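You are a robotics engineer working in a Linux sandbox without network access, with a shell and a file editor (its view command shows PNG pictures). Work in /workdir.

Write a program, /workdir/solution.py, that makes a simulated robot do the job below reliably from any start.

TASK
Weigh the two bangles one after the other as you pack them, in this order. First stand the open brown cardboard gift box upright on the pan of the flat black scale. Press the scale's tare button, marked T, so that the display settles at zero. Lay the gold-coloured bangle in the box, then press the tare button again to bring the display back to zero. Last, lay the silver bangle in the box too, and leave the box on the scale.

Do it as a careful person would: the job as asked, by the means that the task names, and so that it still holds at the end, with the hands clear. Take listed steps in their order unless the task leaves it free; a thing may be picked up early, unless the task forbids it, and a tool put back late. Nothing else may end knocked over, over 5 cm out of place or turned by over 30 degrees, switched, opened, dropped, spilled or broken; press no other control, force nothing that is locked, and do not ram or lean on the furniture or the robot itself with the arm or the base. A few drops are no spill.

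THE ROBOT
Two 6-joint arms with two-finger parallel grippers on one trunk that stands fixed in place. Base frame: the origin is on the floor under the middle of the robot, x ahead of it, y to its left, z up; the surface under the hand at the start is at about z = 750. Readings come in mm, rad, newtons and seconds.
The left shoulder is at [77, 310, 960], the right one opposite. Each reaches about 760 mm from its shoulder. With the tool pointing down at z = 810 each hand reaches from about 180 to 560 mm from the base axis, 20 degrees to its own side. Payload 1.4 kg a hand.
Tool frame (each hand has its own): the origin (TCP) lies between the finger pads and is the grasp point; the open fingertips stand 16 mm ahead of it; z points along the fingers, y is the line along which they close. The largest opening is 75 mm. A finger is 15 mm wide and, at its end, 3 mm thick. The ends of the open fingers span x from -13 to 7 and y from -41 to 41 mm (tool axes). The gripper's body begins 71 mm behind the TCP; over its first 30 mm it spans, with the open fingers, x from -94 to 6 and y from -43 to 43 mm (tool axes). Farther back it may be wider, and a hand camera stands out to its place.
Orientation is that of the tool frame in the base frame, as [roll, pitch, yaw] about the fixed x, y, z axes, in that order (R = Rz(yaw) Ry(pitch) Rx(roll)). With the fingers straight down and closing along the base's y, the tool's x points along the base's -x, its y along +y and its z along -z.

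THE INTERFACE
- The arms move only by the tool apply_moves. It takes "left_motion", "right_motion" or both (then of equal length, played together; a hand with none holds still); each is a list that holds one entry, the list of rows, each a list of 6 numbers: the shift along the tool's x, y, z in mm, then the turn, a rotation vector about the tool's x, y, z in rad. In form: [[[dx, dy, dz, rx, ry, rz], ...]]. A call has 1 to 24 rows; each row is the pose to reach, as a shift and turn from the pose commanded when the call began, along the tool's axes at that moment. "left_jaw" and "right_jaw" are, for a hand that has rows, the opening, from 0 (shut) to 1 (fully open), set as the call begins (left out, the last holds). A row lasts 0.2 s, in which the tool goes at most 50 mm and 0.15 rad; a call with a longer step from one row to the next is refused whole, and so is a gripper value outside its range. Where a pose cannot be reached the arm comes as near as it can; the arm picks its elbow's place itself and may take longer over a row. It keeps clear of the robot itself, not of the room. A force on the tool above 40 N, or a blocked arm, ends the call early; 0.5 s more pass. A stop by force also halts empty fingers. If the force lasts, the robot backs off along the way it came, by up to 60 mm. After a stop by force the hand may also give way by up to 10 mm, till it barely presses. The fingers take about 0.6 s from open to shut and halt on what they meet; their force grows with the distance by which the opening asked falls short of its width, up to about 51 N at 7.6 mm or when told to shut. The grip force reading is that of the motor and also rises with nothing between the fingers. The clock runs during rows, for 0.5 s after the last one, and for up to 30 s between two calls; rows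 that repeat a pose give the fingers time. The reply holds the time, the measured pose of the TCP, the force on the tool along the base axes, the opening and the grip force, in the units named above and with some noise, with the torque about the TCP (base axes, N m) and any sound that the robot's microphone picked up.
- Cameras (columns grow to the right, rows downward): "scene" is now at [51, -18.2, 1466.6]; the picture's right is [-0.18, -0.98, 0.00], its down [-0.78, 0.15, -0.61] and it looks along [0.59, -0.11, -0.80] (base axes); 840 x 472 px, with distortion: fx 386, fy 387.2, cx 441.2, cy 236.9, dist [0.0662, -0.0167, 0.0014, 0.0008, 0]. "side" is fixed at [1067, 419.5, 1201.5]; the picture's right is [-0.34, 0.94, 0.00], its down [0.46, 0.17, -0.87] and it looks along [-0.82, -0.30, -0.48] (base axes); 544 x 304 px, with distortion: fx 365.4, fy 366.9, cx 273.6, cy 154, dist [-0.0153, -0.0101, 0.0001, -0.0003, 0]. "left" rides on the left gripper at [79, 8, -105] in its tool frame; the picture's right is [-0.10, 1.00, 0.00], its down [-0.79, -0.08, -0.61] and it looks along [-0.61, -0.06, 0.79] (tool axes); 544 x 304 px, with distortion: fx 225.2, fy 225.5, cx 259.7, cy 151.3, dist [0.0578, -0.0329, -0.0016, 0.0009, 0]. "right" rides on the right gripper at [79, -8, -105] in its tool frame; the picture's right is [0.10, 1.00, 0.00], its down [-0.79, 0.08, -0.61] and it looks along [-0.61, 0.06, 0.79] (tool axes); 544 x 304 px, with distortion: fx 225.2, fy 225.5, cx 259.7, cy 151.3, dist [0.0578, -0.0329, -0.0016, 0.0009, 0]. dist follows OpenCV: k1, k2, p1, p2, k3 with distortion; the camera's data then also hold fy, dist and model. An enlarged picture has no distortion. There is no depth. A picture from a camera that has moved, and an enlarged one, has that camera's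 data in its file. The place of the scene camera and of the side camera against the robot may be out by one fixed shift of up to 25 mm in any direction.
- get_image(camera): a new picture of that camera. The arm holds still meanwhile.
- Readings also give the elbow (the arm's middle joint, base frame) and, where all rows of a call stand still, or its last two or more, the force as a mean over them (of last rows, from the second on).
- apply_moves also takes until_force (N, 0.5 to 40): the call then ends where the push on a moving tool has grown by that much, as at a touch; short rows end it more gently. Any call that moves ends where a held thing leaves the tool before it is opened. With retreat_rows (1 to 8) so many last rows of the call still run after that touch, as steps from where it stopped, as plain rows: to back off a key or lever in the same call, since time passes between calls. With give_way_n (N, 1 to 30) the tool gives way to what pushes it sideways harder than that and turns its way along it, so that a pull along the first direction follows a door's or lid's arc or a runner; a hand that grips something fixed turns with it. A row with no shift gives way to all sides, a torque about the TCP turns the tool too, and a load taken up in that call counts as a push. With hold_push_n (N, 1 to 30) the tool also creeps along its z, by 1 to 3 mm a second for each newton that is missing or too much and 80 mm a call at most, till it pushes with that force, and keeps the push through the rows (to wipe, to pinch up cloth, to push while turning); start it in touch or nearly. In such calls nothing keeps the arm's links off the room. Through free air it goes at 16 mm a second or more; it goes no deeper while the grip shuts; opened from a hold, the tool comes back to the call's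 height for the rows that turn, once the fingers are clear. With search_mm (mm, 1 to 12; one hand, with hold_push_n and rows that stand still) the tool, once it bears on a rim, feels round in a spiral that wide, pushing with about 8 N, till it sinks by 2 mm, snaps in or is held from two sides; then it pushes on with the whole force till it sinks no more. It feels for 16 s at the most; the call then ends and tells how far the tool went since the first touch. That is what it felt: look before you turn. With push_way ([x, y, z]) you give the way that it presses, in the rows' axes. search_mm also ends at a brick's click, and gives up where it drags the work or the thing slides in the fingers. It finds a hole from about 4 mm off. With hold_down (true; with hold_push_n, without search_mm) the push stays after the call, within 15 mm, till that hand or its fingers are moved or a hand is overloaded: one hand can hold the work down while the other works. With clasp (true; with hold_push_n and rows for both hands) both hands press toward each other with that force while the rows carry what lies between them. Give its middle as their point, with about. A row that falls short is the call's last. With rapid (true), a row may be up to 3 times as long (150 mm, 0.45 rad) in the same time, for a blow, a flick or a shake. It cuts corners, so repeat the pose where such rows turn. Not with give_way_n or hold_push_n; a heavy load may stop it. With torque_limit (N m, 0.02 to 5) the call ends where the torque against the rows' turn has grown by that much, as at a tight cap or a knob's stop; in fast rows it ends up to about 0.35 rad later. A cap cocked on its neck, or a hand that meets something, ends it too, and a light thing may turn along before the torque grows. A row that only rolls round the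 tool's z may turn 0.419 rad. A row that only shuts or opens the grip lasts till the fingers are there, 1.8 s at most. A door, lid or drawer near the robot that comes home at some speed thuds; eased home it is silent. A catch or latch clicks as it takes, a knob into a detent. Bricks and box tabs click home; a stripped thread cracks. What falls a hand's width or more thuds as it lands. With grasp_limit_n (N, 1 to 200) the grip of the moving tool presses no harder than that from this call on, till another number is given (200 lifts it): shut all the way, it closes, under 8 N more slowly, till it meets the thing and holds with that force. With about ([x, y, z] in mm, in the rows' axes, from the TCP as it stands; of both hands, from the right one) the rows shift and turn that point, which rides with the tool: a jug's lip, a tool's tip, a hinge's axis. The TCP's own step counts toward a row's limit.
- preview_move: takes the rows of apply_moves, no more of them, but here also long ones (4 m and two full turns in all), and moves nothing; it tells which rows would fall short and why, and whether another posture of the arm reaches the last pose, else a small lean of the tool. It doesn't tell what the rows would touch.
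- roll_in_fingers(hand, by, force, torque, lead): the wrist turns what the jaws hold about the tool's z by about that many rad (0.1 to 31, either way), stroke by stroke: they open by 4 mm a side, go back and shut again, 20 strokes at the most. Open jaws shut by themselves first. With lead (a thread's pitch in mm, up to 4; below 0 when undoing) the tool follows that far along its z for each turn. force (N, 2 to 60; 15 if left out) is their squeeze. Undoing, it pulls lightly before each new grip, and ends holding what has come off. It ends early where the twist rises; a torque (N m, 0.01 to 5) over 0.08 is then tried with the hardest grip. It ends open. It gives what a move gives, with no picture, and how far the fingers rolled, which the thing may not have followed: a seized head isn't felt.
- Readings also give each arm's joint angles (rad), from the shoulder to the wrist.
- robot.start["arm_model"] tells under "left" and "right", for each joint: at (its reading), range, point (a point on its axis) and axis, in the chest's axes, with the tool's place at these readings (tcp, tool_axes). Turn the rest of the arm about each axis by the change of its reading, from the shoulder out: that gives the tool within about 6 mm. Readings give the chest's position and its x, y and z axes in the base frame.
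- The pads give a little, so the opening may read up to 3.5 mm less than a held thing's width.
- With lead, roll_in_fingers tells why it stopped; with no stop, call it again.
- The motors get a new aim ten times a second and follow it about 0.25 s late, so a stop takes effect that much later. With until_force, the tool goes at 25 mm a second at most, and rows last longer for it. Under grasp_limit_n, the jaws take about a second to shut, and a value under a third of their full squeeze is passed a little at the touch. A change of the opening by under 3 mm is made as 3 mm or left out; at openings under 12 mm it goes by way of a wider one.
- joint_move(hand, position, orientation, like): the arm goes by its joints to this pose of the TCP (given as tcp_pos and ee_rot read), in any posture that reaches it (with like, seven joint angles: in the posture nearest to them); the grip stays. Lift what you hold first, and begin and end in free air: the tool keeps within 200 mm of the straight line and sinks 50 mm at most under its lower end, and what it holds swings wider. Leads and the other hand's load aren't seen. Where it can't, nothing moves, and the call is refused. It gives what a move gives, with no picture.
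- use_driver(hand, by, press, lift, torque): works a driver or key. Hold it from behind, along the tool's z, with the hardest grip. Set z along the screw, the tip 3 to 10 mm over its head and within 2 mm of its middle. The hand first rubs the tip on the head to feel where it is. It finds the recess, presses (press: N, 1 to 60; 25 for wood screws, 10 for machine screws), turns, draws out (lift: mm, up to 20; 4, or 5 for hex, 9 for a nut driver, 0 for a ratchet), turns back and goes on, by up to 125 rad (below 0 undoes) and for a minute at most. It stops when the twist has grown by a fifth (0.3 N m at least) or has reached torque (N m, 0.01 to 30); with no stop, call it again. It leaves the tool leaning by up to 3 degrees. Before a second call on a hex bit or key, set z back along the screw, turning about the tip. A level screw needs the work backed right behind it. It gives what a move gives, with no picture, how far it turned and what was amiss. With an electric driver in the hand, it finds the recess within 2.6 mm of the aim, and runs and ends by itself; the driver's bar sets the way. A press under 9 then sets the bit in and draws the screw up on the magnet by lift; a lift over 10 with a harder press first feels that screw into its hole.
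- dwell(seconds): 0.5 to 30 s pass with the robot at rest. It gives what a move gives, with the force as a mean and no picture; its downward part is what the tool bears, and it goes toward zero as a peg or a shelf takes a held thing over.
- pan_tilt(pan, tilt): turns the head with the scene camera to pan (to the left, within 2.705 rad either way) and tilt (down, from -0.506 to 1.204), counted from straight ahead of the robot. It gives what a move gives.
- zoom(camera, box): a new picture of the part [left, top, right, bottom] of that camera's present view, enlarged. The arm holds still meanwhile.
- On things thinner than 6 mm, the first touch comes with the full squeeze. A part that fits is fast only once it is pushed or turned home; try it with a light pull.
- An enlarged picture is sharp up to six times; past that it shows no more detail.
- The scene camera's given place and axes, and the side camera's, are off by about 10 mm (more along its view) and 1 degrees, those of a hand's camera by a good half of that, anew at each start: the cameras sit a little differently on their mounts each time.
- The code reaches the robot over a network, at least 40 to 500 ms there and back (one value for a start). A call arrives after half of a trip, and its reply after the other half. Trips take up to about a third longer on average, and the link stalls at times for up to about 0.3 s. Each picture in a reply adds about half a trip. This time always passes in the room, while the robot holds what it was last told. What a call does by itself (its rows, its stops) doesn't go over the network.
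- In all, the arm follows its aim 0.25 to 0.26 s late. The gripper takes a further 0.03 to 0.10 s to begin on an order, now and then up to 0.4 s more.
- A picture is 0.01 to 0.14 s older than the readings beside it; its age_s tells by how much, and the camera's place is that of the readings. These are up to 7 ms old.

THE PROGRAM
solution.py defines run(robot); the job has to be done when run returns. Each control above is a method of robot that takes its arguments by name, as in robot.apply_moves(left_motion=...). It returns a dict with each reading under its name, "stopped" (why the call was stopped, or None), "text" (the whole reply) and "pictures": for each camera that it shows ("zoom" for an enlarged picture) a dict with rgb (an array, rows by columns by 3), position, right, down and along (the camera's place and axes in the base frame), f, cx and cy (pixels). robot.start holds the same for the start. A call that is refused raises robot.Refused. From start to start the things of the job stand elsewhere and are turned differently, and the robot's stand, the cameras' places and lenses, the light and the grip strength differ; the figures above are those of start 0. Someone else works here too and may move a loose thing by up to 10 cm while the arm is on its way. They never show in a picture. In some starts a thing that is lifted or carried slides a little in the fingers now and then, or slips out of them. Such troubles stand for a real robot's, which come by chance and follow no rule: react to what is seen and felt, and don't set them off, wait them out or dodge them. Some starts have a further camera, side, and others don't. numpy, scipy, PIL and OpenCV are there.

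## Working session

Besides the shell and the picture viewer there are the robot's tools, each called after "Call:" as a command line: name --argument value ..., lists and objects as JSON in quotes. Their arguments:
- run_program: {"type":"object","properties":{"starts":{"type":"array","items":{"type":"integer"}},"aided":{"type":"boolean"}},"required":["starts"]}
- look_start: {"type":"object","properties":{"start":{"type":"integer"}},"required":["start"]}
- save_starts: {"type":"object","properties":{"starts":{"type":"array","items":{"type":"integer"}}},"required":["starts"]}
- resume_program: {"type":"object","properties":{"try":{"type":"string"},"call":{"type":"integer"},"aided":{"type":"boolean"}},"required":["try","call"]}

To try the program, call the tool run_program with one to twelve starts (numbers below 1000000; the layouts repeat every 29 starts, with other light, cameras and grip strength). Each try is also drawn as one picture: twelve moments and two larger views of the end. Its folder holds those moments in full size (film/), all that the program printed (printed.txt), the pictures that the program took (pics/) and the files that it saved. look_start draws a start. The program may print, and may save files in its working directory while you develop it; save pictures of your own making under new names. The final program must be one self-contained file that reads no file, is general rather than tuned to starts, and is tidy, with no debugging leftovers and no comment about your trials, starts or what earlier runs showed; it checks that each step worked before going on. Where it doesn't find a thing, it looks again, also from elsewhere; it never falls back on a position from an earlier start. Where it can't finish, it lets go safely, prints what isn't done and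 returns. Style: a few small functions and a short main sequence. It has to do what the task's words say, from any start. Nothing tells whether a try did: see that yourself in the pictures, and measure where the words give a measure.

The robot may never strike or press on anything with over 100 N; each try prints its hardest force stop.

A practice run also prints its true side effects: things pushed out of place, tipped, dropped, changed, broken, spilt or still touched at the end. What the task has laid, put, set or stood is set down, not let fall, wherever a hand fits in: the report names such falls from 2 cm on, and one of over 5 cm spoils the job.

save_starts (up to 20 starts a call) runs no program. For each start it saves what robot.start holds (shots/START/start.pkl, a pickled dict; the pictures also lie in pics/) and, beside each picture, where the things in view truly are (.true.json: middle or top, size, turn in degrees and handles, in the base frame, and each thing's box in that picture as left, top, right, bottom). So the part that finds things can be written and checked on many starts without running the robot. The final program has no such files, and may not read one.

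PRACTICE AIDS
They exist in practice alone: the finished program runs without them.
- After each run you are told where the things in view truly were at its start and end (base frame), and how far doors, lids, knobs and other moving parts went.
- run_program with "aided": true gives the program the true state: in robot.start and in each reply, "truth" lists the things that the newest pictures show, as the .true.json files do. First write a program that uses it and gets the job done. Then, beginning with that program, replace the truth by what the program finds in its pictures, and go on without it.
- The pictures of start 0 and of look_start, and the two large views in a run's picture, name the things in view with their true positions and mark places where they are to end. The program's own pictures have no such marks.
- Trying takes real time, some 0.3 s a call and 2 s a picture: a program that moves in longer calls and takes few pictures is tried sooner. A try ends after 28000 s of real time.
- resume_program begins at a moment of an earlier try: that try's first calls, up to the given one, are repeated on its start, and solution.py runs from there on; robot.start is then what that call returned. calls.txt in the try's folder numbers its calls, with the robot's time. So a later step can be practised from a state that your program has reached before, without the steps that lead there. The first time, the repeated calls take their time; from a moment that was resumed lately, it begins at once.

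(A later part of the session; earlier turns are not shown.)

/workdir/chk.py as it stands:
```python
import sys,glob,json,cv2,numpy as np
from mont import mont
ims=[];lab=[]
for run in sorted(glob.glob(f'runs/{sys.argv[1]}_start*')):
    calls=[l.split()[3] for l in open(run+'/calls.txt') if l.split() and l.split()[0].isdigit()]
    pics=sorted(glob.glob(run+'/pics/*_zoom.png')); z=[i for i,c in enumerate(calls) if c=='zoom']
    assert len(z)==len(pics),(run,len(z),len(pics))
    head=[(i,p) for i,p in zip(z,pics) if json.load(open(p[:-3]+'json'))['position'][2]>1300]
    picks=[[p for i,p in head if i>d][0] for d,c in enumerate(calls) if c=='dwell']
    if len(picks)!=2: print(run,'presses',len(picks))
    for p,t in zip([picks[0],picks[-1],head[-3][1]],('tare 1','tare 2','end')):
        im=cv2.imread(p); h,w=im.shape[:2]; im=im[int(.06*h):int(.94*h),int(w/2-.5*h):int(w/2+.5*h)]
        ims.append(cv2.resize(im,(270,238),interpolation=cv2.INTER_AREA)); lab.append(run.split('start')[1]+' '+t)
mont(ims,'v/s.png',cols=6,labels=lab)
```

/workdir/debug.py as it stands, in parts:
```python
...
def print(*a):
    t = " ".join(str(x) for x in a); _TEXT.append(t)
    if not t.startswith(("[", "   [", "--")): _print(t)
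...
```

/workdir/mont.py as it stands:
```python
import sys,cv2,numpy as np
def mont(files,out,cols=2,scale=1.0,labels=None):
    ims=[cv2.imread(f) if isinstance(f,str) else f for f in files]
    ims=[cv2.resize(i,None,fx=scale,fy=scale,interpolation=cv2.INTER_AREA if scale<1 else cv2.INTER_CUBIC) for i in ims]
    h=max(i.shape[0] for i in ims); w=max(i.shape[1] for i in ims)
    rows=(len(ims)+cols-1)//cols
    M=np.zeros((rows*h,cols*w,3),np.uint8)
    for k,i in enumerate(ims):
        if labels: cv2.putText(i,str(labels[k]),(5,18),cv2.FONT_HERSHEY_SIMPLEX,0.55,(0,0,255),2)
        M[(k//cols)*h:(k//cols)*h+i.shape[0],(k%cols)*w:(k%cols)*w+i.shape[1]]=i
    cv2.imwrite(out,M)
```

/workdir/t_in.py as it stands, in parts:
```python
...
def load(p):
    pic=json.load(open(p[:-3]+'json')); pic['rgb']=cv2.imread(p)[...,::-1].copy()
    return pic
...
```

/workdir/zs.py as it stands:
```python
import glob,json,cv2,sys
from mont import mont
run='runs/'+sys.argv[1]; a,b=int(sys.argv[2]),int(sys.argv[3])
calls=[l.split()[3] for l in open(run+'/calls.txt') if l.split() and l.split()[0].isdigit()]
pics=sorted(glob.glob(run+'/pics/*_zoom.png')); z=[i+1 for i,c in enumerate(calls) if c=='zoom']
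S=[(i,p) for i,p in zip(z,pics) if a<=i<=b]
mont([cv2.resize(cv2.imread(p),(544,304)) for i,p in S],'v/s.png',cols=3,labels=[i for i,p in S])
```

View /workdir/v/z284.png

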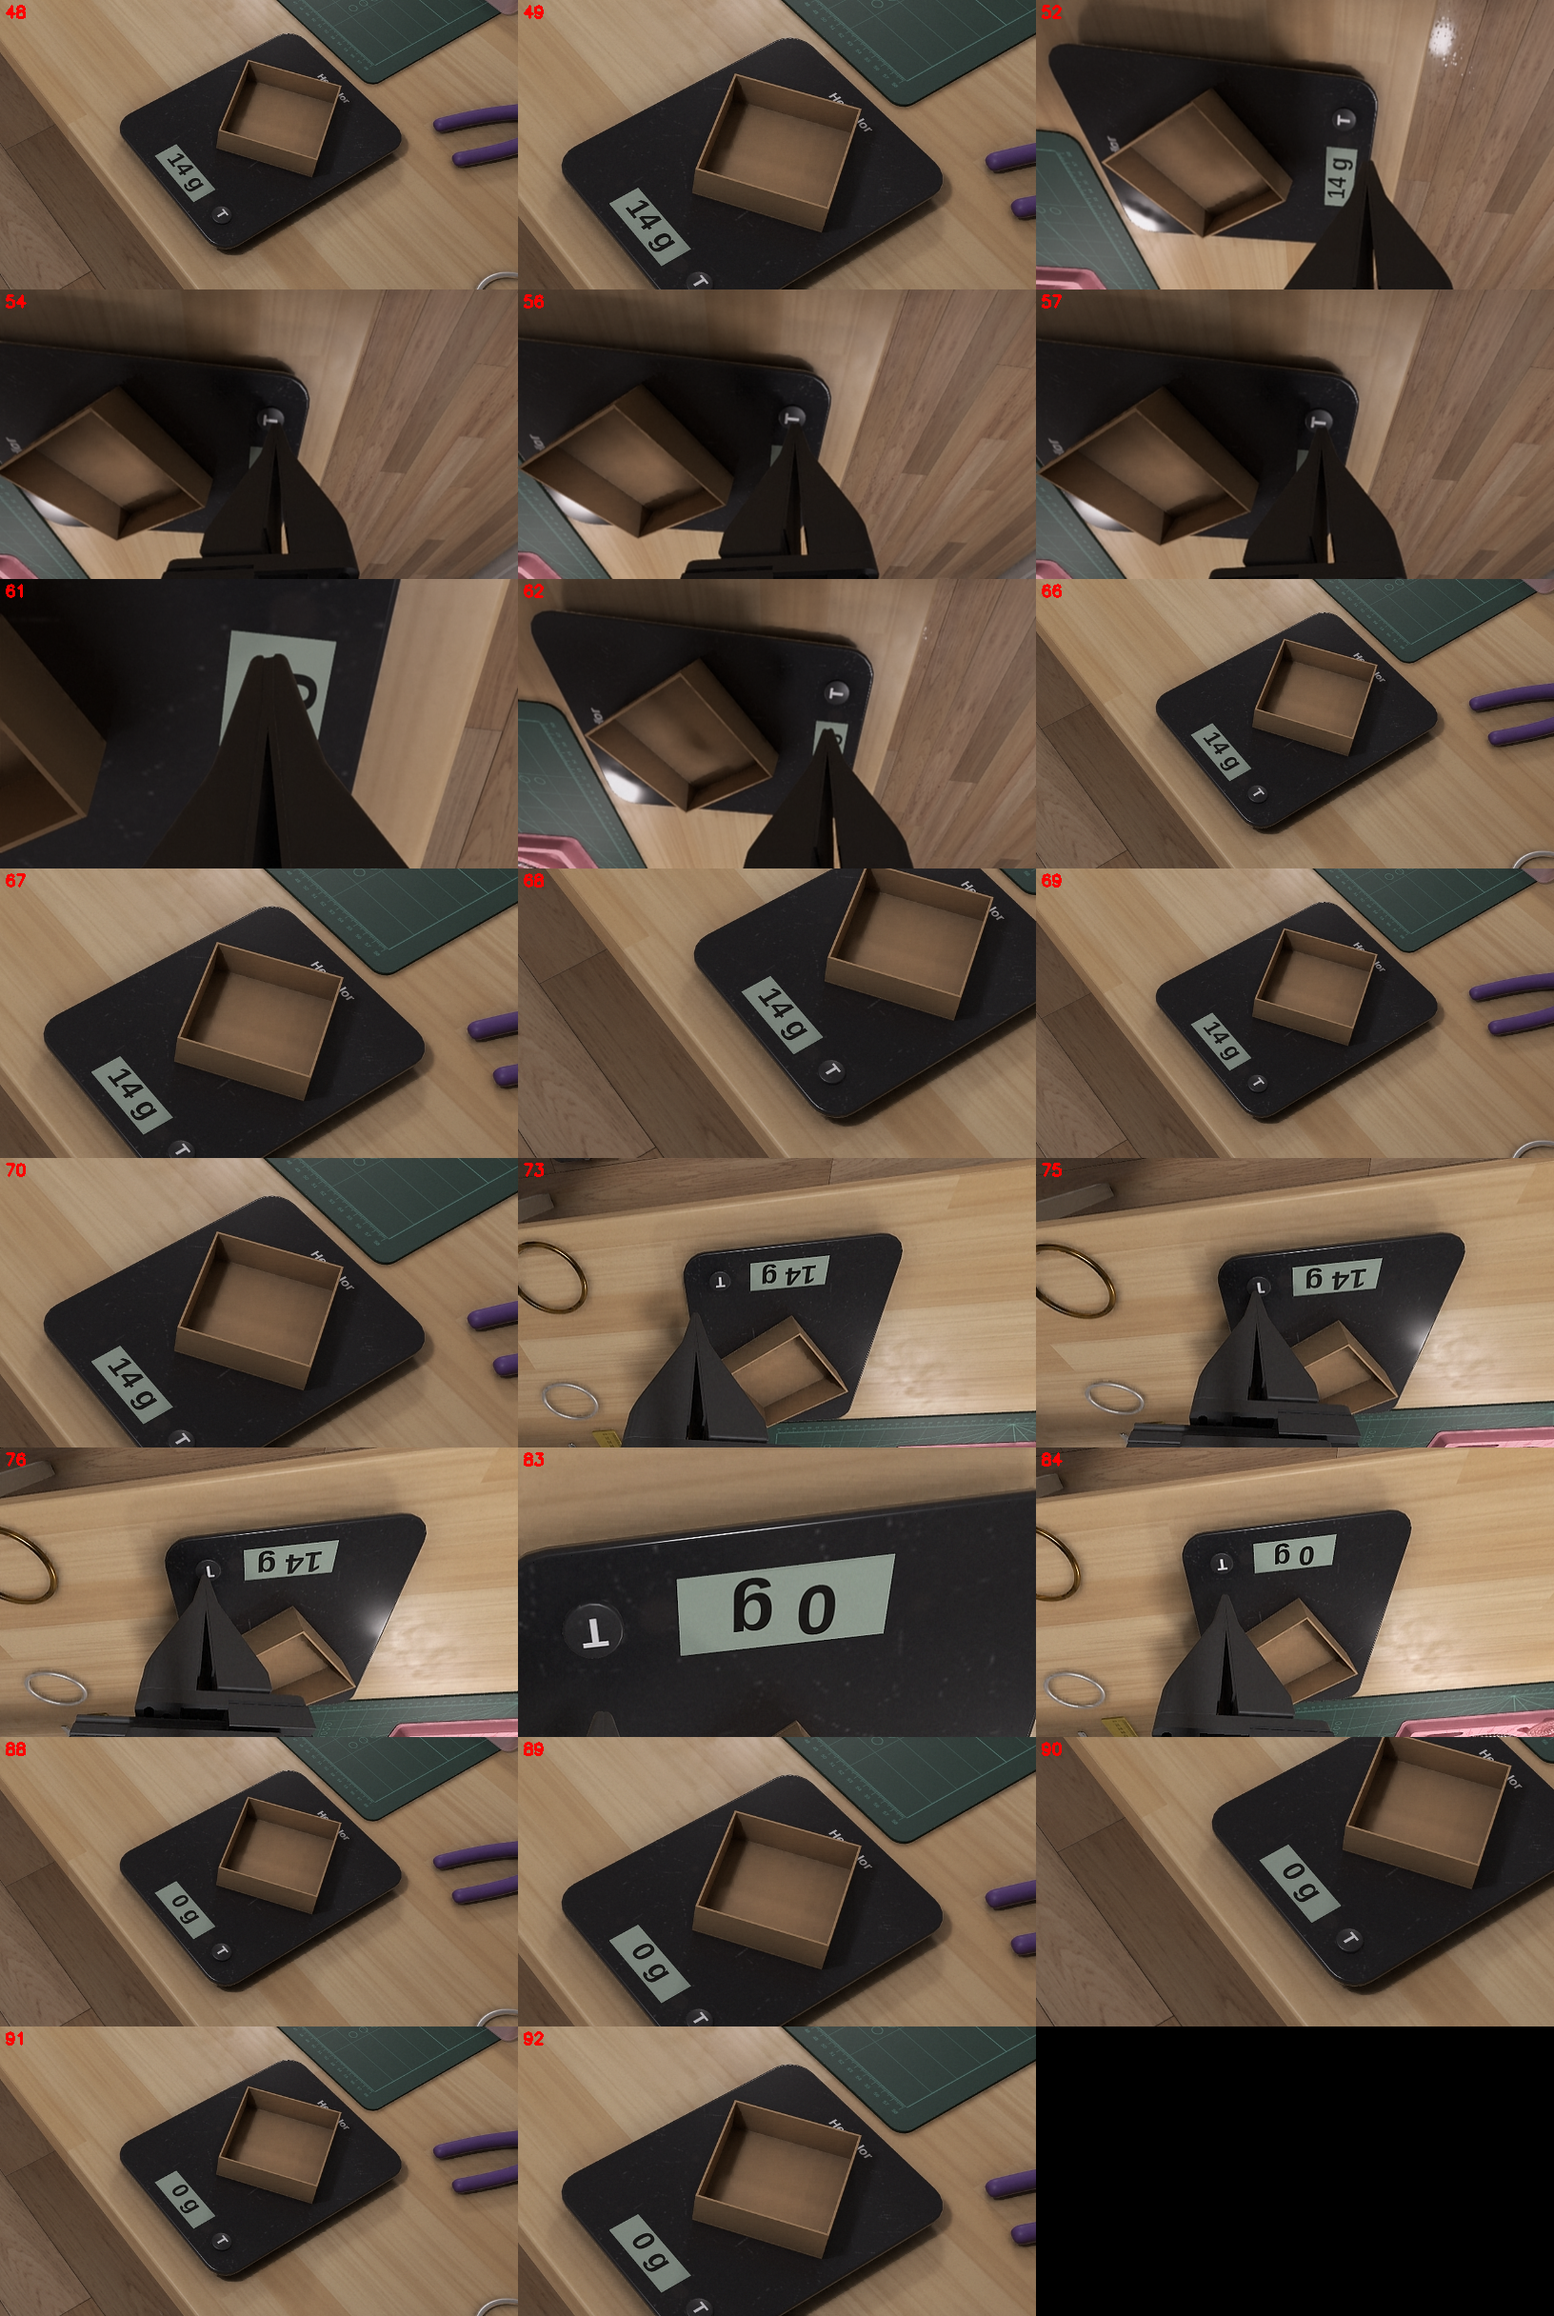

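View /workdir/v/chk046.png

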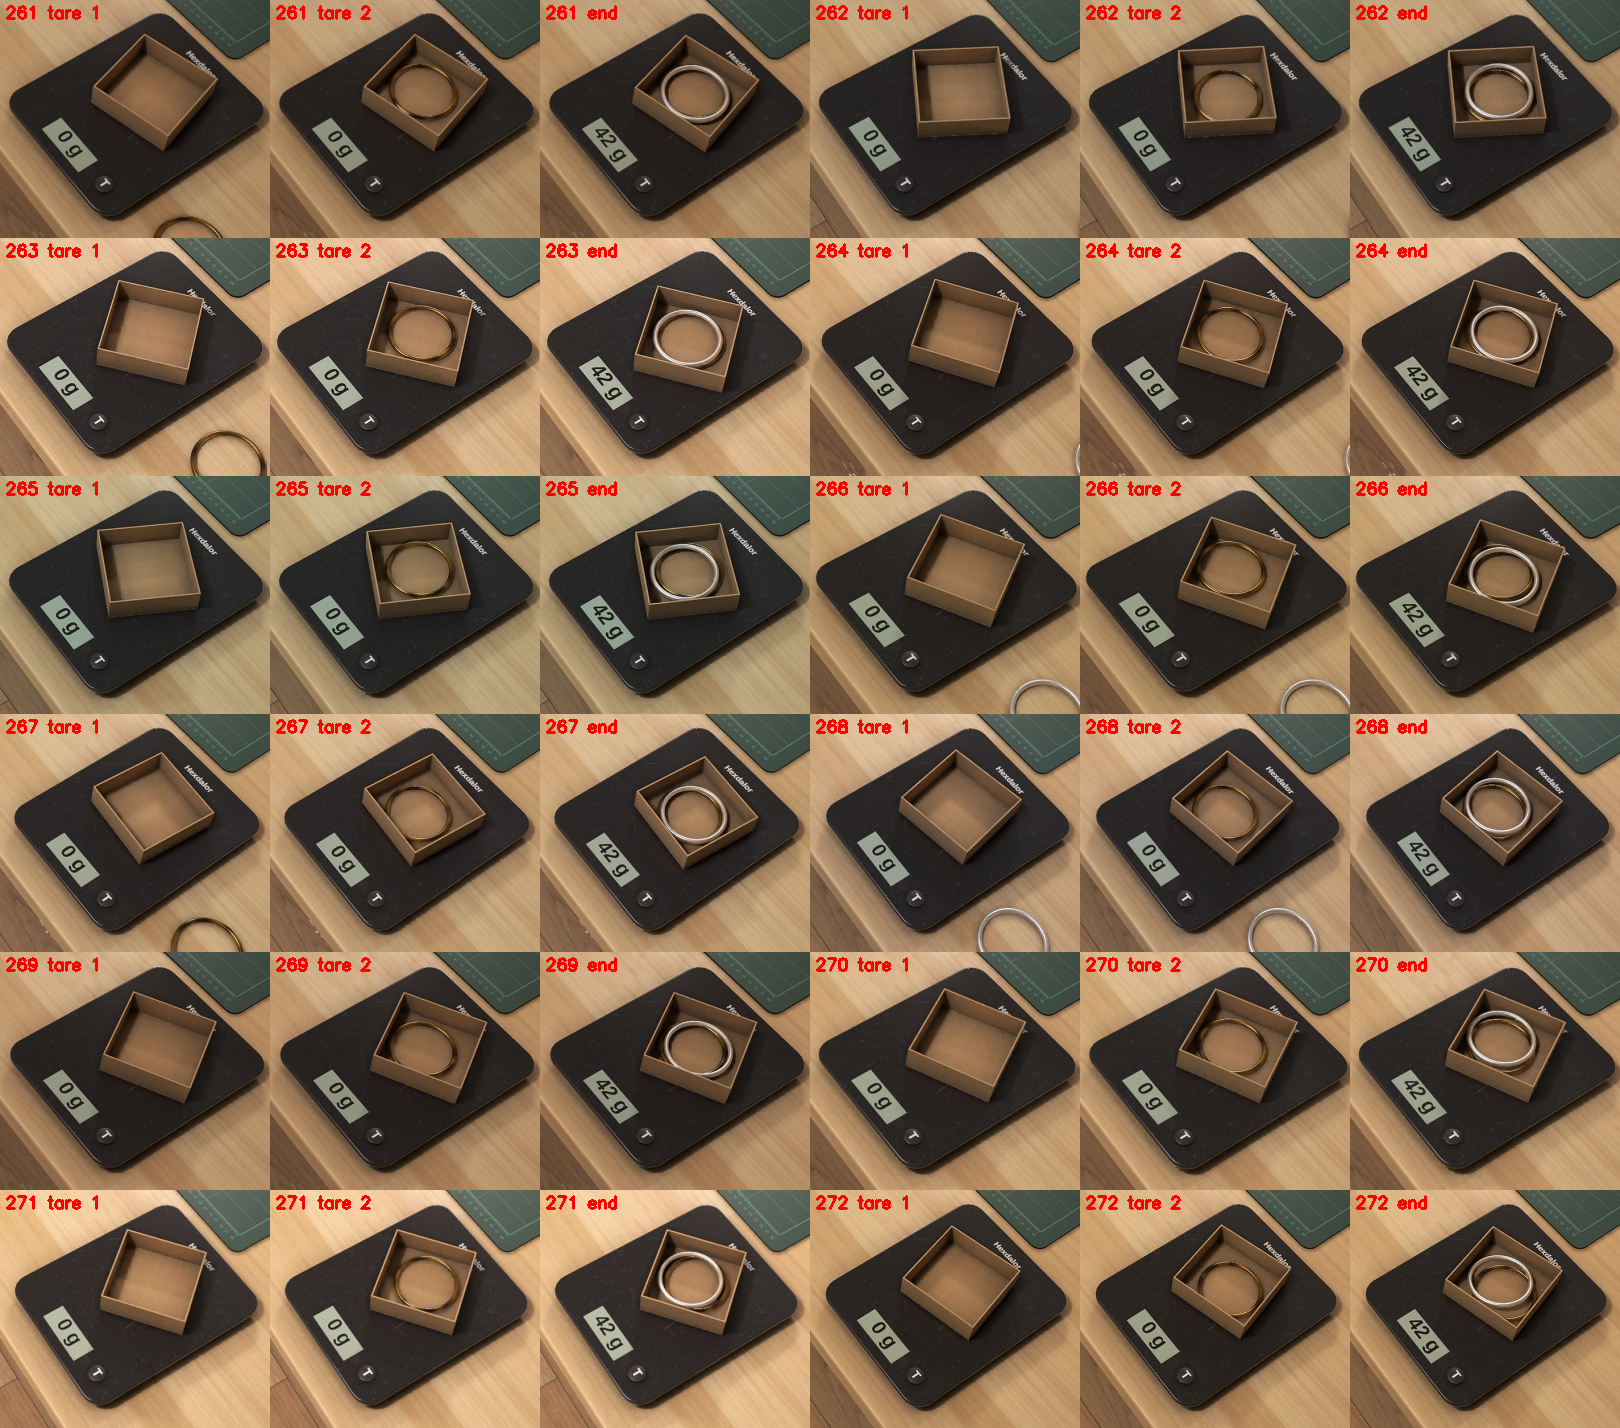

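```bash
cd /workdir && cat > t40.py <<'EOF'
import glob,json,cv2,numpy as np
from solution import *
np.set_printoptions(precision=1,suppress=True)
run='runs/047_start284'
calls=[l.split()[3] for l in open(run+'/calls.txt') if l.split() and l.split()[0].isdigit()]
pics=sorted(glob.glob(run+'/pics/*_zoom.png')); z=[i+1 for i,c in enumerate(calls) if c=='zoom']
prev=None
for i,p in zip(z,pics):
    if i in (52,54,56,57,61,62,73,75,76,83,84):
        d=json.load(open(p[:-3]+'json')); print(i,np.array(d['position']),np.round(d['along'],2).tolist(),[k for k in d])
EOF
python3 t40.py; ls runs/047_start284; ls runs/047_start284/film | head -30
```

```text
52 [415.5 -46.3 973.2] [0.32, 0.5, -0.8] ['position', 'right', 'down', 'along', 'f', 'cx', 'cy', 'age_s']
54 [430.8 -48.4 907.7] [0.32, 0.51, -0.8] ['position', 'right', 'down', 'along', 'f', 'cx', 'cy', 'age_s']
56 [431.8 -47.8 910.4] [0.33, 0.5, -0.8] ['position', 'right', 'down', 'along', 'f', 'cx', 'cy', 'age_s']
57 [431.9 -47.8 910.6] [0.33, 0.5, -0.8] ['position', 'right', 'down', 'along', 'f', 'cx', 'cy', 'age_s']
61 [437.  -49.6 949.5] [0.34, 0.49, -0.8] ['position', 'right', 'down', 'along', 'f', 'cx', 'cy', 'age_s']
62 [437.  -49.6 949.6] [0.34, 0.49, -0.8] ['position', 'right', 'down', 'along', 'f', 'cx', 'cy', 'age_s']
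73 [406.5  82.5 972.9] [0.35, -0.49, -0.8] ['position', 'right', 'down', 'along', 'f', 'cx', 'cy', 'age_s']
75 [420.6  86.8 911.9] [0.38, -0.5, -0.78] ['position', 'right', 'down', 'along', 'f', 'cx', 'cy', 'age_s']
76 [420.6  86.8 911.7] [0.38, -0.5, -0.78] ['position', 'right', 'down', 'along', 'f', 'cx', 'cy', 'age_s']
83 [421.6  84.8 948.9] [0.4, -0.48, -0.79] ['position', 'right', 'down', 'along', 'f', 'cx', 'cy', 'age_s']
84 [421.6  84.8 949. ] [0.4, -0.48, -0.79] ['position', 'right', 'down', 'along', 'f', 'cx', 'cy', 'age_s']
calls.txt
film
film.png
pics
printed.txt
solution.py
00_0s.png
01_16s.png
02_40s.png
03_59s.png
04_79s.png
05_97s.png
06_116s.png
07_138s.png
08_166s.png
09_196s.png
10_232s.png
11_269s.png
```

Call:
run_program --starts '[285,286,287,288,289,295,313,342,353,371,400,411]'

```text
start 285: the program ran to its end; ended at 264 s after 166 calls; force stops 0; side effects: none; picture: runs/048_start285/film.png
truly, at the start (base frame, mm): gift box middle [718.0, 57.0, 764.0], turned -125.0 degrees; kitchen scale pan top [550.0, -55.0, 768.0], turned -135.0 degrees; kitchen scale tare button middle [438.0, -21.0, 769.0], slid to -0.0 (shut 0.0, open 2.0); brass bangle middle [256.0, -190.0, 752.0], turned -20.0 degrees; gift box top [718.0, 57.0, 751.0], turned -125.0 degrees; silver bangle middle [443.0, -243.0, 752.0], turned 136.0 degrees; pliers middle [595.0, -294.0, 758.0], turned -65.0 degrees; teaspoon middle [488.0, -417.0, 757.0], turned -50.0 degrees; kitchen scale middle [537.0, -42.0, 759.0], turned -135.0 degrees; ruler middle [580.0, -410.0, 751.0], turned -43.0 degrees
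truly, at the end (base frame, mm): gift box middle [544.0, -59.0, 782.0], turned 167.0 degrees; kitchen scale pan top [550.0, -55.0, 768.0], turned -135.0 degrees; kitchen scale tare button middle [438.0, -21.0, 769.0], slid to -0.0 (shut 0.0, open 2.0); brass bangle middle [547.0, -57.0, 772.0], turned -164.0 degrees; gift box top [544.0, -59.0, 769.0], turned 167.0 degrees; silver bangle middle [543.0, -59.0, 777.0], turned 141.0 degrees
truly, parts that move: kitchen scale tare button slides from 0 (shut) to 2 (open) mm: -0 at the start, -0 to 1.1 on the way, -0 at the end; bead organiser lid turns from 0 (shut) to 110 (open) degrees: -0 at the start, -0 to -0 on the way, -0 at the end
Done: both bangles are weighed and lie in the box on the scale.

start 286: the program ran to its end; ended at 237 s after 167 calls; force stops 0; side effects: none; picture: runs/048_start286/film.png
truly, at the start (base frame, mm): gift box middle [752.0, 257.0, 764.0], turned -2.0 degrees; kitchen scale pan top [515.0, 51.0, 768.0], turned -135.0 degrees; kitchen scale tare button middle [402.0, 86.0, 769.0], slid to -0.0 (shut 0.0, open 2.0); brass bangle middle [339.0, 8.0, 752.0], turned 29.0 degrees; gift box top [752.0, 257.0, 751.0], turned -2.0 degrees; silver bangle middle [388.0, -165.0, 752.0], turned -148.0 degrees; kitchen scale middle [502.0, 64.0, 759.0], turned -135.0 degrees; pliers middle [559.0, -188.0, 758.0], turned -65.0 degrees; teaspoon middle [453.0, -311.0, 757.0], turned -50.0 degrees; ruler middle [544.0, -304.0, 751.0], turned -43.0 degrees
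truly, at the end (base frame, mm): gift box middle [511.0, 54.0, 782.0], turned -71.0 degrees; kitchen scale pan top [515.0, 51.0, 768.0], turned -135.0 degrees; kitchen scale tare button middle [402.0, 86.0, 769.0], slid to -0.0 (shut 0.0, open 2.0); brass bangle middle [518.0, 54.0, 772.0], turned 34.0 degrees; gift box top [511.0, 54.0, 769.0], turned -71.0 degrees; silver bangle middle [515.0, 63.0, 777.0], turned -128.0 degrees
truly, parts that move: kitchen scale tare button slides from 0 (shut) to 2 (open) mm: -0 at the start, -0 to 1.7 on the way, -0 at the end; bead organiser lid turns from 0 (shut) to 110 (open) degrees: -0 at the start, -0 to -0 on the way, -0 at the end; top right bead cabinet drawer slides from 0 (shut) to 125 (open) mm: 0 at the start, 0 to 0 on the way, 0 at the end; middle right bead cabinet drawer slides from 0 (shut) to 125 (open) mm: 0 at the start, 0 to 0 on the way, 0 at the end; top third bead cabinet drawer slides from 0 (shut) to 125 (open) mm: 0 at the start, 0 to 0 on the way, 0 at the end; middle third bead cabinet drawer slides from 0 (shut) to 125 (open) mm: 0 at the start, 0 to 0 on the way, 0 at the end; bottom third bead cabinet drawer slides from 0 (shut) to 125 (open) mm: 0 at the start, 0 to 0 on the way, 0 at the end; top second bead cabinet drawer slides from 0 (shut) to 125 (open) mm: 0 at the start, 0 to 0 on the way, 0 at the end
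Done: both bangles are weighed and lie in the box on the scale.

start 287: the program ran to its end; ended at 318 s after 163 calls; force stops 0; side effects: none; picture: runs/048_start287/film.png
truly, at the start (base frame, mm): gift box middle [590.0, 194.0, 764.0], turned 76.0 degrees; kitchen scale pan top [479.0, -55.0, 768.0], turned -135.0 degrees; kitchen scale tare button middle [367.0, -21.0, 769.0], slid to -0.0 (shut 0.0, open 2.0); brass bangle middle [279.0, -257.0, 752.0], turned -105.0 degrees; gift box top [590.0, 194.0, 751.0], turned 76.0 degrees; silver bangle middle [392.0, -227.0, 752.0], turned -139.0 degrees; pliers middle [524.0, -294.0, 758.0], turned -65.0 degrees; kitchen scale middle [467.0, -42.0, 759.0], turned -135.0 degrees; teaspoon middle [417.0, -417.0, 757.0], turned -50.0 degrees; ruler middle [509.0, -410.0, 751.0], turned -43.0 degrees
truly, at the end (base frame, mm): gift box middle [475.0, -62.0, 782.0], turned 39.0 degrees; kitchen scale pan top [479.0, -55.0, 768.0], turned -135.0 degrees; kitchen scale tare button middle [367.0, -21.0, 769.0], slid to -0.0 (shut 0.0, open 2.0); brass bangle middle [481.0, -59.0, 772.0], turned -76.0 degrees; gift box top [475.0, -62.0, 769.0], turned 39.0 degrees; silver bangle middle [472.0, -61.0, 777.0], turned -133.0 degrees
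truly, parts that move: kitchen scale tare button slides from 0 (shut) to 2 (open) mm: -0 at the start, -0 to 2 on the way, -0 at the end; bead organiser lid turns from 0 (shut) to 110 (open) degrees: -0 at the start, -0 to -0 on the way, -0 at the end; top right bead cabinet drawer slides from 0 (shut) to 125 (open) mm: 0 at the start, 0 to 0 on the way, 0 at the end; top third bead cabinet drawer slides from 0 (shut) to 125 (open) mm: 0 at the start, 0 to 0 on the way, 0 at the end
Done: both bangles are weighed and lie in the box on the scale.

start 288: the program ran to its end; ended at 272 s after 186 calls; force stops 0; side effects: none; picture: runs/048_start288/film.png
truly, at the start (base frame, mm): gift box middle [694.0, 184.0, 764.0], turned 68.0 degrees; kitchen scale pan top [479.0, 16.0, 768.0], turned -135.0 degrees; kitchen scale tare button middle [367.0, 50.0, 769.0], slid to -0.0 (shut 0.0, open 2.0); brass bangle middle [274.0, -163.0, 752.0], turned 121.0 degrees; gift box top [694.0, 184.0, 751.0], turned 68.0 degrees; silver bangle middle [346.0, -76.0, 752.0], turned -94.0 degrees; pliers middle [524.0, -223.0, 758.0], turned -65.0 degrees; kitchen scale middle [467.0, 28.0, 759.0], turned -135.0 degrees; teaspoon middle [417.0, -346.0, 757.0], turned -50.0 degrees; ruler middle [509.0, -339.0, 751.0], turned -43.0 degrees
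truly, at the end (base frame, mm): gift box middle [473.0, 17.0, 782.0], turned 103.0 degrees; kitchen scale pan top [479.0, 16.0, 768.0], turned -135.0 degrees; kitchen scale tare button middle [367.0, 50.0, 769.0], slid to -0.0 (shut 0.0, open 2.0); brass bangle middle [479.0, 17.0, 772.0], turned -4.0 degrees; gift box top [473.0, 17.0, 769.0], turned 103.0 degrees; silver bangle middle [473.0, 19.0, 777.0], turned 148.0 degrees
truly, parts that move: kitchen scale tare button slides from 0 (shut) to 2 (open) mm: -0 at the start, -0 to 0.9 on the way, -0 at the end; bead organiser lid turns from 0 (shut) to 110 (open) degrees: -0 at the start, -0 to -0 on the way, -0 at the end
Done: both bangles are weighed and lie in the box on the scale.

start 289: the program ran to its end; ended at 266 s after 159 calls; force stops 0; side effects: none; picture: runs/048_start289/film.png
truly, at the start (base frame, mm): gift box middle [711.0, 195.0, 764.0], turned -144.0 degrees; kitchen scale pan top [550.0, 16.0, 768.0], turned -135.0 degrees; kitchen scale tare button middle [438.0, 50.0, 769.0], slid to -0.0 (shut 0.0, open 2.0); brass bangle middle [317.0, -84.0, 752.0], turned -35.0 degrees; gift box top [711.0, 195.0, 751.0], turned -144.0 degrees; silver bangle middle [419.0, -182.0, 752.0], turned 50.0 degrees; kitchen scale middle [537.0, 28.0, 759.0], turned -135.0 degrees; pliers middle [595.0, -223.0, 758.0], turned -65.0 degrees; teaspoon middle [488.0, -346.0, 757.0], turned -50.0 degrees; ruler middle [580.0, -339.0, 751.0], turned -43.0 degrees
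truly, at the end (base frame, mm): gift box middle [546.0, 13.0, 782.0], turned -106.0 degrees; kitchen scale pan top [550.0, 16.0, 768.0], turned -135.0 degrees; kitchen scale tare button middle [438.0, 50.0, 769.0], slid to -0.0 (shut 0.0, open 2.0); brass bangle middle [552.0, 14.0, 772.0], turned -7.0 degrees; gift box top [546.0, 13.0, 769.0], turned -106.0 degrees; silver bangle middle [554.0, 15.0, 777.0], turned 60.0 degrees
truly, parts that move: kitchen scale tare button slides from 0 (shut) to 2 (open) mm: -0 at the start, -0 to 2 on the way, -0 at the end; bead organiser lid turns from 0 (shut) to 110 (open) degrees: -0 at the start, -0 to -0 on the way, -0 at the end; 4 mm gold ring lid turns from 0 (shut) to 105 (open) degrees: -0 at the start, -0 to -0 on the way, -0 at the end; top third bead cabinet drawer slides from 0 (shut) to 125 (open) mm: 0 at the start, 0 to 0 on the way, 0 at the end; middle third bead cabinet drawer slides from 0 (shut) to 125 (open) mm: 0 at the start, 0 to 0 on the way, 0 at the end; bottom third bead cabinet drawer slides from 0 (shut) to 125 (open) mm: 0 at the start, 0 to 0 on the way, 0 at the end; top second bead cabinet drawer slides from 0 (shut) to 125 (open) mm: 0 at the start, 0 to 0 on the way, 0 at the end; middle second bead cabinet drawer slides from 0 (shut) to 125 (open) mm: 0 at the start, 0 to 0 on the way, 0 at the end
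Done: both bangles are weighed and lie in the box on the scale.

start 295: the program ran to its end; ended at 269 s after 170 calls; force stops 0; side effects: none; picture: runs/048_start295/film.png
truly, at the start (base frame, mm): gift box middle [612.0, 165.0, 764.0], turned -43.0 degrees; kitchen scale pan top [585.0, -20.0, 768.0], turned -135.0 degrees; kitchen scale tare button middle [473.0, 15.0, 769.0], slid to -0.0 (shut 0.0, open 2.0); brass bangle middle [360.0, -234.0, 752.0], turned 126.0 degrees; gift box top [612.0, 165.0, 751.0], turned -43.0 degrees; silver bangle middle [453.0, -117.0, 752.0], turned 17.0 degrees; teaspoon middle [523.0, -382.0, 757.0], turned -50.0 degrees; pliers middle [630.0, -259.0, 758.0], turned -65.0 degrees; kitchen scale middle [573.0, -7.0, 759.0], turned -135.0 degrees; ruler middle [615.0, -375.0, 751.0], turned -43.0 degrees
truly, at the end (base frame, mm): gift box middle [580.0, -23.0, 782.0], turned -107.0 degrees; kitchen scale pan top [585.0, -20.0, 768.0], turned -135.0 degrees; kitchen scale tare button middle [473.0, 15.0, 769.0], slid to -0.0 (shut 0.0, open 2.0); brass bangle middle [591.0, -17.0, 772.0], turned 116.0 degrees; gift box top [580.0, -23.0, 769.0], turned -107.0 degrees; silver bangle middle [581.0, -23.0, 776.0], turned 5.0 degrees
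truly, parts that move: kitchen scale tare button slides from 0 (shut) to 2 (open) mm: -0 at the start, -0 to 2 on the way, -0 at the end; bead organiser lid turns from 0 (shut) to 110 (open) degrees: -0 at the start, -0 to -0 on the way, -0 at the end; top right bead cabinet drawer slides from 0 (shut) to 125 (open) mm: 0 at the start, 0 to 0 on the way, 0 at the end; middle right bead cabinet drawer slides from 0 (shut) to 125 (open) mm: 0 at the start, 0 to 0 on the way, 0 at the end
Done: both bangles are weighed and lie in the box on the scale.

start 313: the program ran to its end; ended at 273 s after 159 calls; force stops 0; side effects: none; picture: runs/048_start313/film.png
truly, at the start (base frame, mm): gift box middle [776.0, 182.0, 764.0], turned -162.0 degrees; kitchen scale pan top [585.0, -20.0, 768.0], turned -135.0 degrees; kitchen scale tare button middle [473.0, 15.0, 769.0], slid to -0.0 (shut 0.0, open 2.0); brass bangle middle [357.0, -88.0, 752.0], turned -96.0 degrees; gift box top [776.0, 182.0, 751.0], turned -162.0 degrees; silver bangle middle [441.0, -237.0, 752.0], turned -64.0 degrees; teaspoon middle [523.0, -382.0, 757.0], turned -50.0 degrees; pliers middle [630.0, -259.0, 758.0], turned -65.0 degrees; kitchen scale middle [573.0, -7.0, 759.0], turned -135.0 degrees; ruler middle [615.0, -375.0, 751.0], turned -43.0 degrees
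truly, at the end (base frame, mm): gift box middle [580.0, -24.0, 782.0], turned 164.0 degrees; kitchen scale pan top [585.0, -20.0, 768.0], turned -135.0 degrees; kitchen scale tare button middle [473.0, 15.0, 769.0], slid to -0.0 (shut 0.0, open 2.0); brass bangle middle [590.0, -19.0, 772.0], turned -110.0 degrees; gift box top [580.0, -24.0, 769.0], turned 164.0 degrees; silver bangle middle [578.0, -21.0, 776.0], turned -42.0 degrees
truly, parts that move: kitchen scale tare button slides from 0 (shut) to 2 (open) mm: -0 at the start, -0 to 2 on the way, -0 at the end; 4 mm gold ring lid turns from 0 (shut) to 105 (open) degrees: -0 at the start, -0 to -0 on the way, -0 at the end; 4 mm silver ring lid turns from 0 (shut) to 105 (open) degrees: -0 at the start, -0 to -0 on the way, -0 at the end; 5 mm gold ring lid turns from 0 (shut) to 105 (open) degrees: -0 at the start, -0 to -0 on the way, -0 at the end; bead organiser lid turns from 0 (shut) to 110 (open) degrees: -0 at the start, -0 to -0 on the way, -0 at the end; top right bead cabinet drawer slides from 0 (shut) to 125 (open) mm: 0 at the start, 0 to 0 on the way, 0 at the end; middle right bead cabinet drawer slides from 0 (shut) to 125 (open) mm: 0 at the start, 0 to 0 on the way, 0 at the end; top third bead cabinet drawer slides from 0 (shut) to 125 (open) mm: 0 at the start, 0 to 0 on the way, 0 at the end
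Done: both bangles are weighed and lie in the box on the scale.

start 342: the program ran to its end; ended at 266 s after 161 calls; force stops 0; side effects: none; picture: runs/048_start342/film.png
truly, at the start (base frame, mm): gift box middle [776.0, 182.0, 764.0], turned -162.0 degrees; kitchen scale pan top [585.0, -20.0, 768.0], turned -135.0 degrees; kitchen scale tare button middle [473.0, 15.0, 769.0], slid to -0.0 (shut 0.0, open 2.0); brass bangle middle [357.0, -88.0, 752.0], turned -96.0 degrees; gift box top [776.0, 182.0, 751.0], turned -162.0 degrees; silver bangle middle [441.0, -237.0, 752.0], turned -64.0 degrees; kitchen scale middle [573.0, -7.0, 759.0], turned -135.0 degrees; teaspoon middle [523.0, -382.0, 757.0], turned -50.0 degrees; pliers middle [630.0, -259.0, 758.0], turned -65.0 degrees
truly, at the end (base frame, mm): gift box middle [585.0, -24.0, 782.0], turned 169.0 degrees; kitchen scale pan top [585.0, -20.0, 768.0], turned -135.0 degrees; kitchen scale tare button middle [473.0, 15.0, 769.0], slid to -0.0 (shut 0.0, open 2.0); brass bangle middle [595.0, -17.0, 772.0], turned -116.0 degrees; gift box top [585.0, -24.0, 769.0], turned 169.0 degrees; silver bangle middle [585.0, -15.0, 777.0], turned -55.0 degrees
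truly, parts that move: kitchen scale tare button slides from 0 (shut) to 2 (open) mm: -0 at the start, -0 to 2 on the way, -0 at the end; bead organiser lid turns from 0 (shut) to 110 (open) degrees: -0 at the start, -0 to -0 on the way, -0 at the end; top right bead cabinet drawer slides from 0 (shut) to 125 (open) mm: 0 at the start, 0 to 0 on the way, 0 at the end; middle right bead cabinet drawer slides from 0 (shut) to 125 (open) mm: 0 at the start, 0 to 0 on the way, 0 at the end
Done: both bangles are weighed and lie in the box on the scale.

start 353: the program ran to its end; ended at 395 s after 210 calls; force stops 0; side effects: none; picture: runs/048_start353/film.png
truly, at the start (base frame, mm): gift box middle [612.0, 165.0, 764.0], turned -43.0 degrees; kitchen scale pan top [585.0, -20.0, 768.0], turned -135.0 degrees; kitchen scale tare button middle [473.0, 15.0, 769.0], slid to -0.0 (shut 0.0, open 2.0); brass bangle middle [360.0, -234.0, 752.0], turned 126.0 degrees; gift box top [612.0, 165.0, 751.0], turned -43.0 degrees; silver bangle middle [453.0, -117.0, 752.0], turned 17.0 degrees; kitchen scale middle [573.0, -7.0, 759.0], turned -135.0 degrees; teaspoon middle [523.0, -382.0, 757.0], turned -50.0 degrees; pliers middle [630.0, -259.0, 758.0], turned -65.0 degrees
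truly, at the end (base frame, mm): gift box middle [578.0, -21.0, 782.0], turned -15.0 degrees; kitchen scale pan top [585.0, -20.0, 768.0], turned -135.0 degrees; kitchen scale tare button middle [473.0, 15.0, 769.0], slid to -0.0 (shut 0.0, open 2.0); brass bangle middle [583.0, -16.0, 772.0], turned 120.0 degrees; gift box top [578.0, -21.0, 769.0], turned -15.0 degrees; silver bangle middle [581.0, -21.0, 777.0], turned 11.0 degrees
truly, parts that move: kitchen scale tare button slides from 0 (shut) to 2 (open) mm: -0 at the start, -0 to 1.7 on the way, -0 at the end; bead organiser lid turns from 0 (shut) to 110 (open) degrees: -0 at the start, -0 to -0 on the way, -0 at the end; top right bead cabinet drawer slides from 0 (shut) to 125 (open) mm: 0 at the start, 0 to 0 on the way, 0 at the end; middle right bead cabinet drawer slides from 0 (shut) to 125 (open) mm: 0 at the start, 0 to 0 on the way, 0 at the end
Setback: the box was moved during the tare
Done: both bangles are weighed and lie in the box on the scale.

start 371: the program ran to its end; ended at 291 s after 164 calls; force stops 0; side effects: none; picture: runs/048_start371/film.png
truly, at the start (base frame, mm): gift box middle [776.0, 182.0, 764.0], turned -162.0 degrees; kitchen scale pan top [585.0, -20.0, 768.0], turned -135.0 degrees; kitchen scale tare button middle [473.0, 15.0, 769.0], slid to -0.0 (shut 0.0, open 2.0); brass bangle middle [357.0, -88.0, 752.0], turned -96.0 degrees; gift box top [776.0, 182.0, 751.0], turned -162.0 degrees; silver bangle middle [441.0, -237.0, 752.0], turned -64.0 degrees; kitchen scale middle [573.0, -7.0, 759.0], turned -135.0 degrees; pliers middle [630.0, -259.0, 758.0], turned -65.0 degrees; teaspoon middle [523.0, -382.0, 757.0],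 turned -50.0 degrees; ruler middle [615.0, -375.0, 751.0], turned -43.0 degrees
truly, at the end (base frame, mm): gift box middle [581.0, -26.0, 782.0], turned 163.0 degrees; kitchen scale pan top [585.0, -20.0, 768.0], turned -135.0 degrees; kitchen scale tare button middle [473.0, 15.0, 769.0], slid to -0.0 (shut 0.0, open 2.0); brass bangle middle [589.0, -23.0, 772.0], turned -109.0 degrees; gift box top [581.0, -26.0, 769.0], turned 163.0 degrees; silver bangle middle [581.0, -26.0, 777.0], turned -39.0 degrees
truly, parts that move: kitchen scale tare button slides from 0 (shut) to 2 (open) mm: -0 at the start, -0 to 1 on the way, -0 at the end; 4 mm gold ring lid turns from 0 (shut) to 105 (open) degrees: -0 at the start, -0 to -0 on the way, -0 at the end; 4 mm silver ring lid turns from 0 (shut) to 105 (open) degrees: -0 at the start, -0 to -0 on the way, -0 at the end; 5 mm gold ring lid turns from 0 (shut) to 105 (open) degrees: -0 at the start, -0 to -0 on the way, -0 at the end; bead organiser lid turns from 0 (shut) to 110 (open) degrees: -0 at the start, -0 to -0 on the way, -0 at the end; top right bead cabinet drawer slides from 0 (shut) to 125 (open) mm: 0 at the start, 0 to 0 on the way, 0 at the end; middle right bead cabinet drawer slides from 0 (shut) to 125 (open) mm: 0 at the start, 0 to 0 on the way, 0 at the end; top third bead cabinet drawer slides from 0 (shut) to 125 (open) mm: 0 at the start, 0 to 0 on the way, 0 at the end
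Done: both bangles are weighed and lie in the box on the scale.

start 400: the program ran to its end; ended at 272 s after 165 calls; force stops 0; side effects: none; picture: runs/048_start400/film.png
truly, at the start (base frame, mm): gift box middle [776.0, 182.0, 764.0], turned -162.0 degrees; kitchen scale pan top [585.0, -20.0, 768.0], turned -135.0 degrees; kitchen scale tare button middle [473.0, 15.0, 769.0], slid to -0.0 (shut 0.0, open 2.0); brass bangle middle [357.0, -88.0, 752.0], turned -96.0 degrees; gift box top [776.0, 182.0, 751.0], turned -162.0 degrees; silver bangle middle [441.0, -237.0, 752.0], turned -64.0 degrees; kitchen scale middle [573.0, -7.0, 759.0], turned -135.0 degrees; pliers middle [630.0, -259.0, 758.0], turned -65.0 degrees; teaspoon middle [523.0, -382.0, 757.0], turned -50.0 degrees; ruler middle [615.0, -375.0, 751.0], turned -43.0 degrees
truly, at the end (base frame, mm): gift box middle [581.0, -22.0, 782.0], turned 170.0 degrees; kitchen scale pan top [585.0, -20.0, 768.0], turned -135.0 degrees; kitchen scale tare button middle [473.0, 15.0, 769.0], slid to -0.0 (shut 0.0, open 2.0); brass bangle middle [589.0, -18.0, 772.0], turned -112.0 degrees; gift box top [581.0, -22.0, 769.0], turned 170.0 degrees; silver bangle middle [586.0, -20.0, 777.0], turned -65.0 degrees
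truly, parts that move: kitchen scale tare button slides from 0 (shut) to 2 (open) mm: -0 at the start, -0 to 2 on the way, -0 at the end; bead organiser lid turns from 0 (shut) to 110 (open) degrees: -0 at the start, -0 to -0 on the way, -0 at the end; top right bead cabinet drawer slides from 0 (shut) to 125 (open) mm: 0 at the start, 0 to 0 on the way, 0 at the end; middle right bead cabinet drawer slides from 0 (shut) to 125 (open) mm: 0 at the start, 0 to 0 on the way, 0 at the end
Done: both bangles are weighed and lie in the box on the scale.

start 411: the program ran to its end; ended at 242 s after 167 calls; force stops 0; side effects: none; picture: runs/048_start411/film.png
truly, at the start (base frame, mm): gift box middle [612.0, 165.0, 764.0], turned -43.0 degrees; kitchen scale pan top [585.0, -20.0, 768.0], turned -135.0 degrees; kitchen scale tare button middle [473.0, 15.0, 769.0], slid to -0.0 (shut 0.0, open 2.0); brass bangle middle [360.0, -234.0, 752.0], turned 126.0 degrees; gift box top [612.0, 165.0, 751.0], turned -43.0 degrees; silver bangle middle [453.0, -117.0, 752.0], turned 17.0 degrees; kitchen scale middle [573.0, -7.0, 759.0], turned -135.0 degrees; pliers middle [630.0, -259.0, 758.0], turned -65.0 degrees; teaspoon middle [523.0, -382.0, 757.0], turned -50.0 degrees; ruler middle [615.0, -375.0, 751.0], turned -43.0 degrees
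truly, at the end (base frame, mm): gift box middle [580.0, -27.0, 782.0], turned -13.0 degrees; kitchen scale pan top [585.0, -20.0, 768.0], turned -135.0 degrees; kitchen scale tare button middle [473.0, 15.0, 769.0], slid to -0.0 (shut 0.0, open 2.0); brass bangle middle [589.0, -20.0, 772.0], turned 120.0 degrees; gift box top [580.0, -27.0, 769.0], turned -13.0 degrees; silver bangle middle [582.0, -21.0, 777.0], turned 17.0 degrees
truly, parts that move: kitchen scale tare button slides from 0 (shut) to 2 (open) mm: -0 at the start, -0 to 1.1 on the way, -0 at the end; bead organiser lid turns from 0 (shut) to 110 (open) degrees: -0 at the start, -0 to -0 on the way, -0 at the end; top right bead cabinet drawer slides from 0 (shut) to 125 (open) mm: 0 at the start, 0 to 0 on the way, 0 at the end
Done: both bangles are weighed and lie in the box on the scale.
```

```bash
cd /workdir && python3 chk.py 048 && cp v/s.png v/chk048.png; grep -n dwell runs/048_start353/calls.txt; d=$(grep dwell runs/048_start353/calls.txt | head -1 | cut -d' ' -f1); python3 zs.py 048_start353 $((d-16)) $((d+12)); cp v/s.png v/z353.png; python3 zs.py 048_start288 75 186; cp v/s.png v/z288.png; cmp solution.py final_v4.py && cmp solution.py runs/048_start411/solution.py && echo final-in-place
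```

```text
runs/048_start353 presses 3
57:57 114.0 s dwell
109:109 216.7 s dwell
166:166 320.5 s dwell
final-in-place
```

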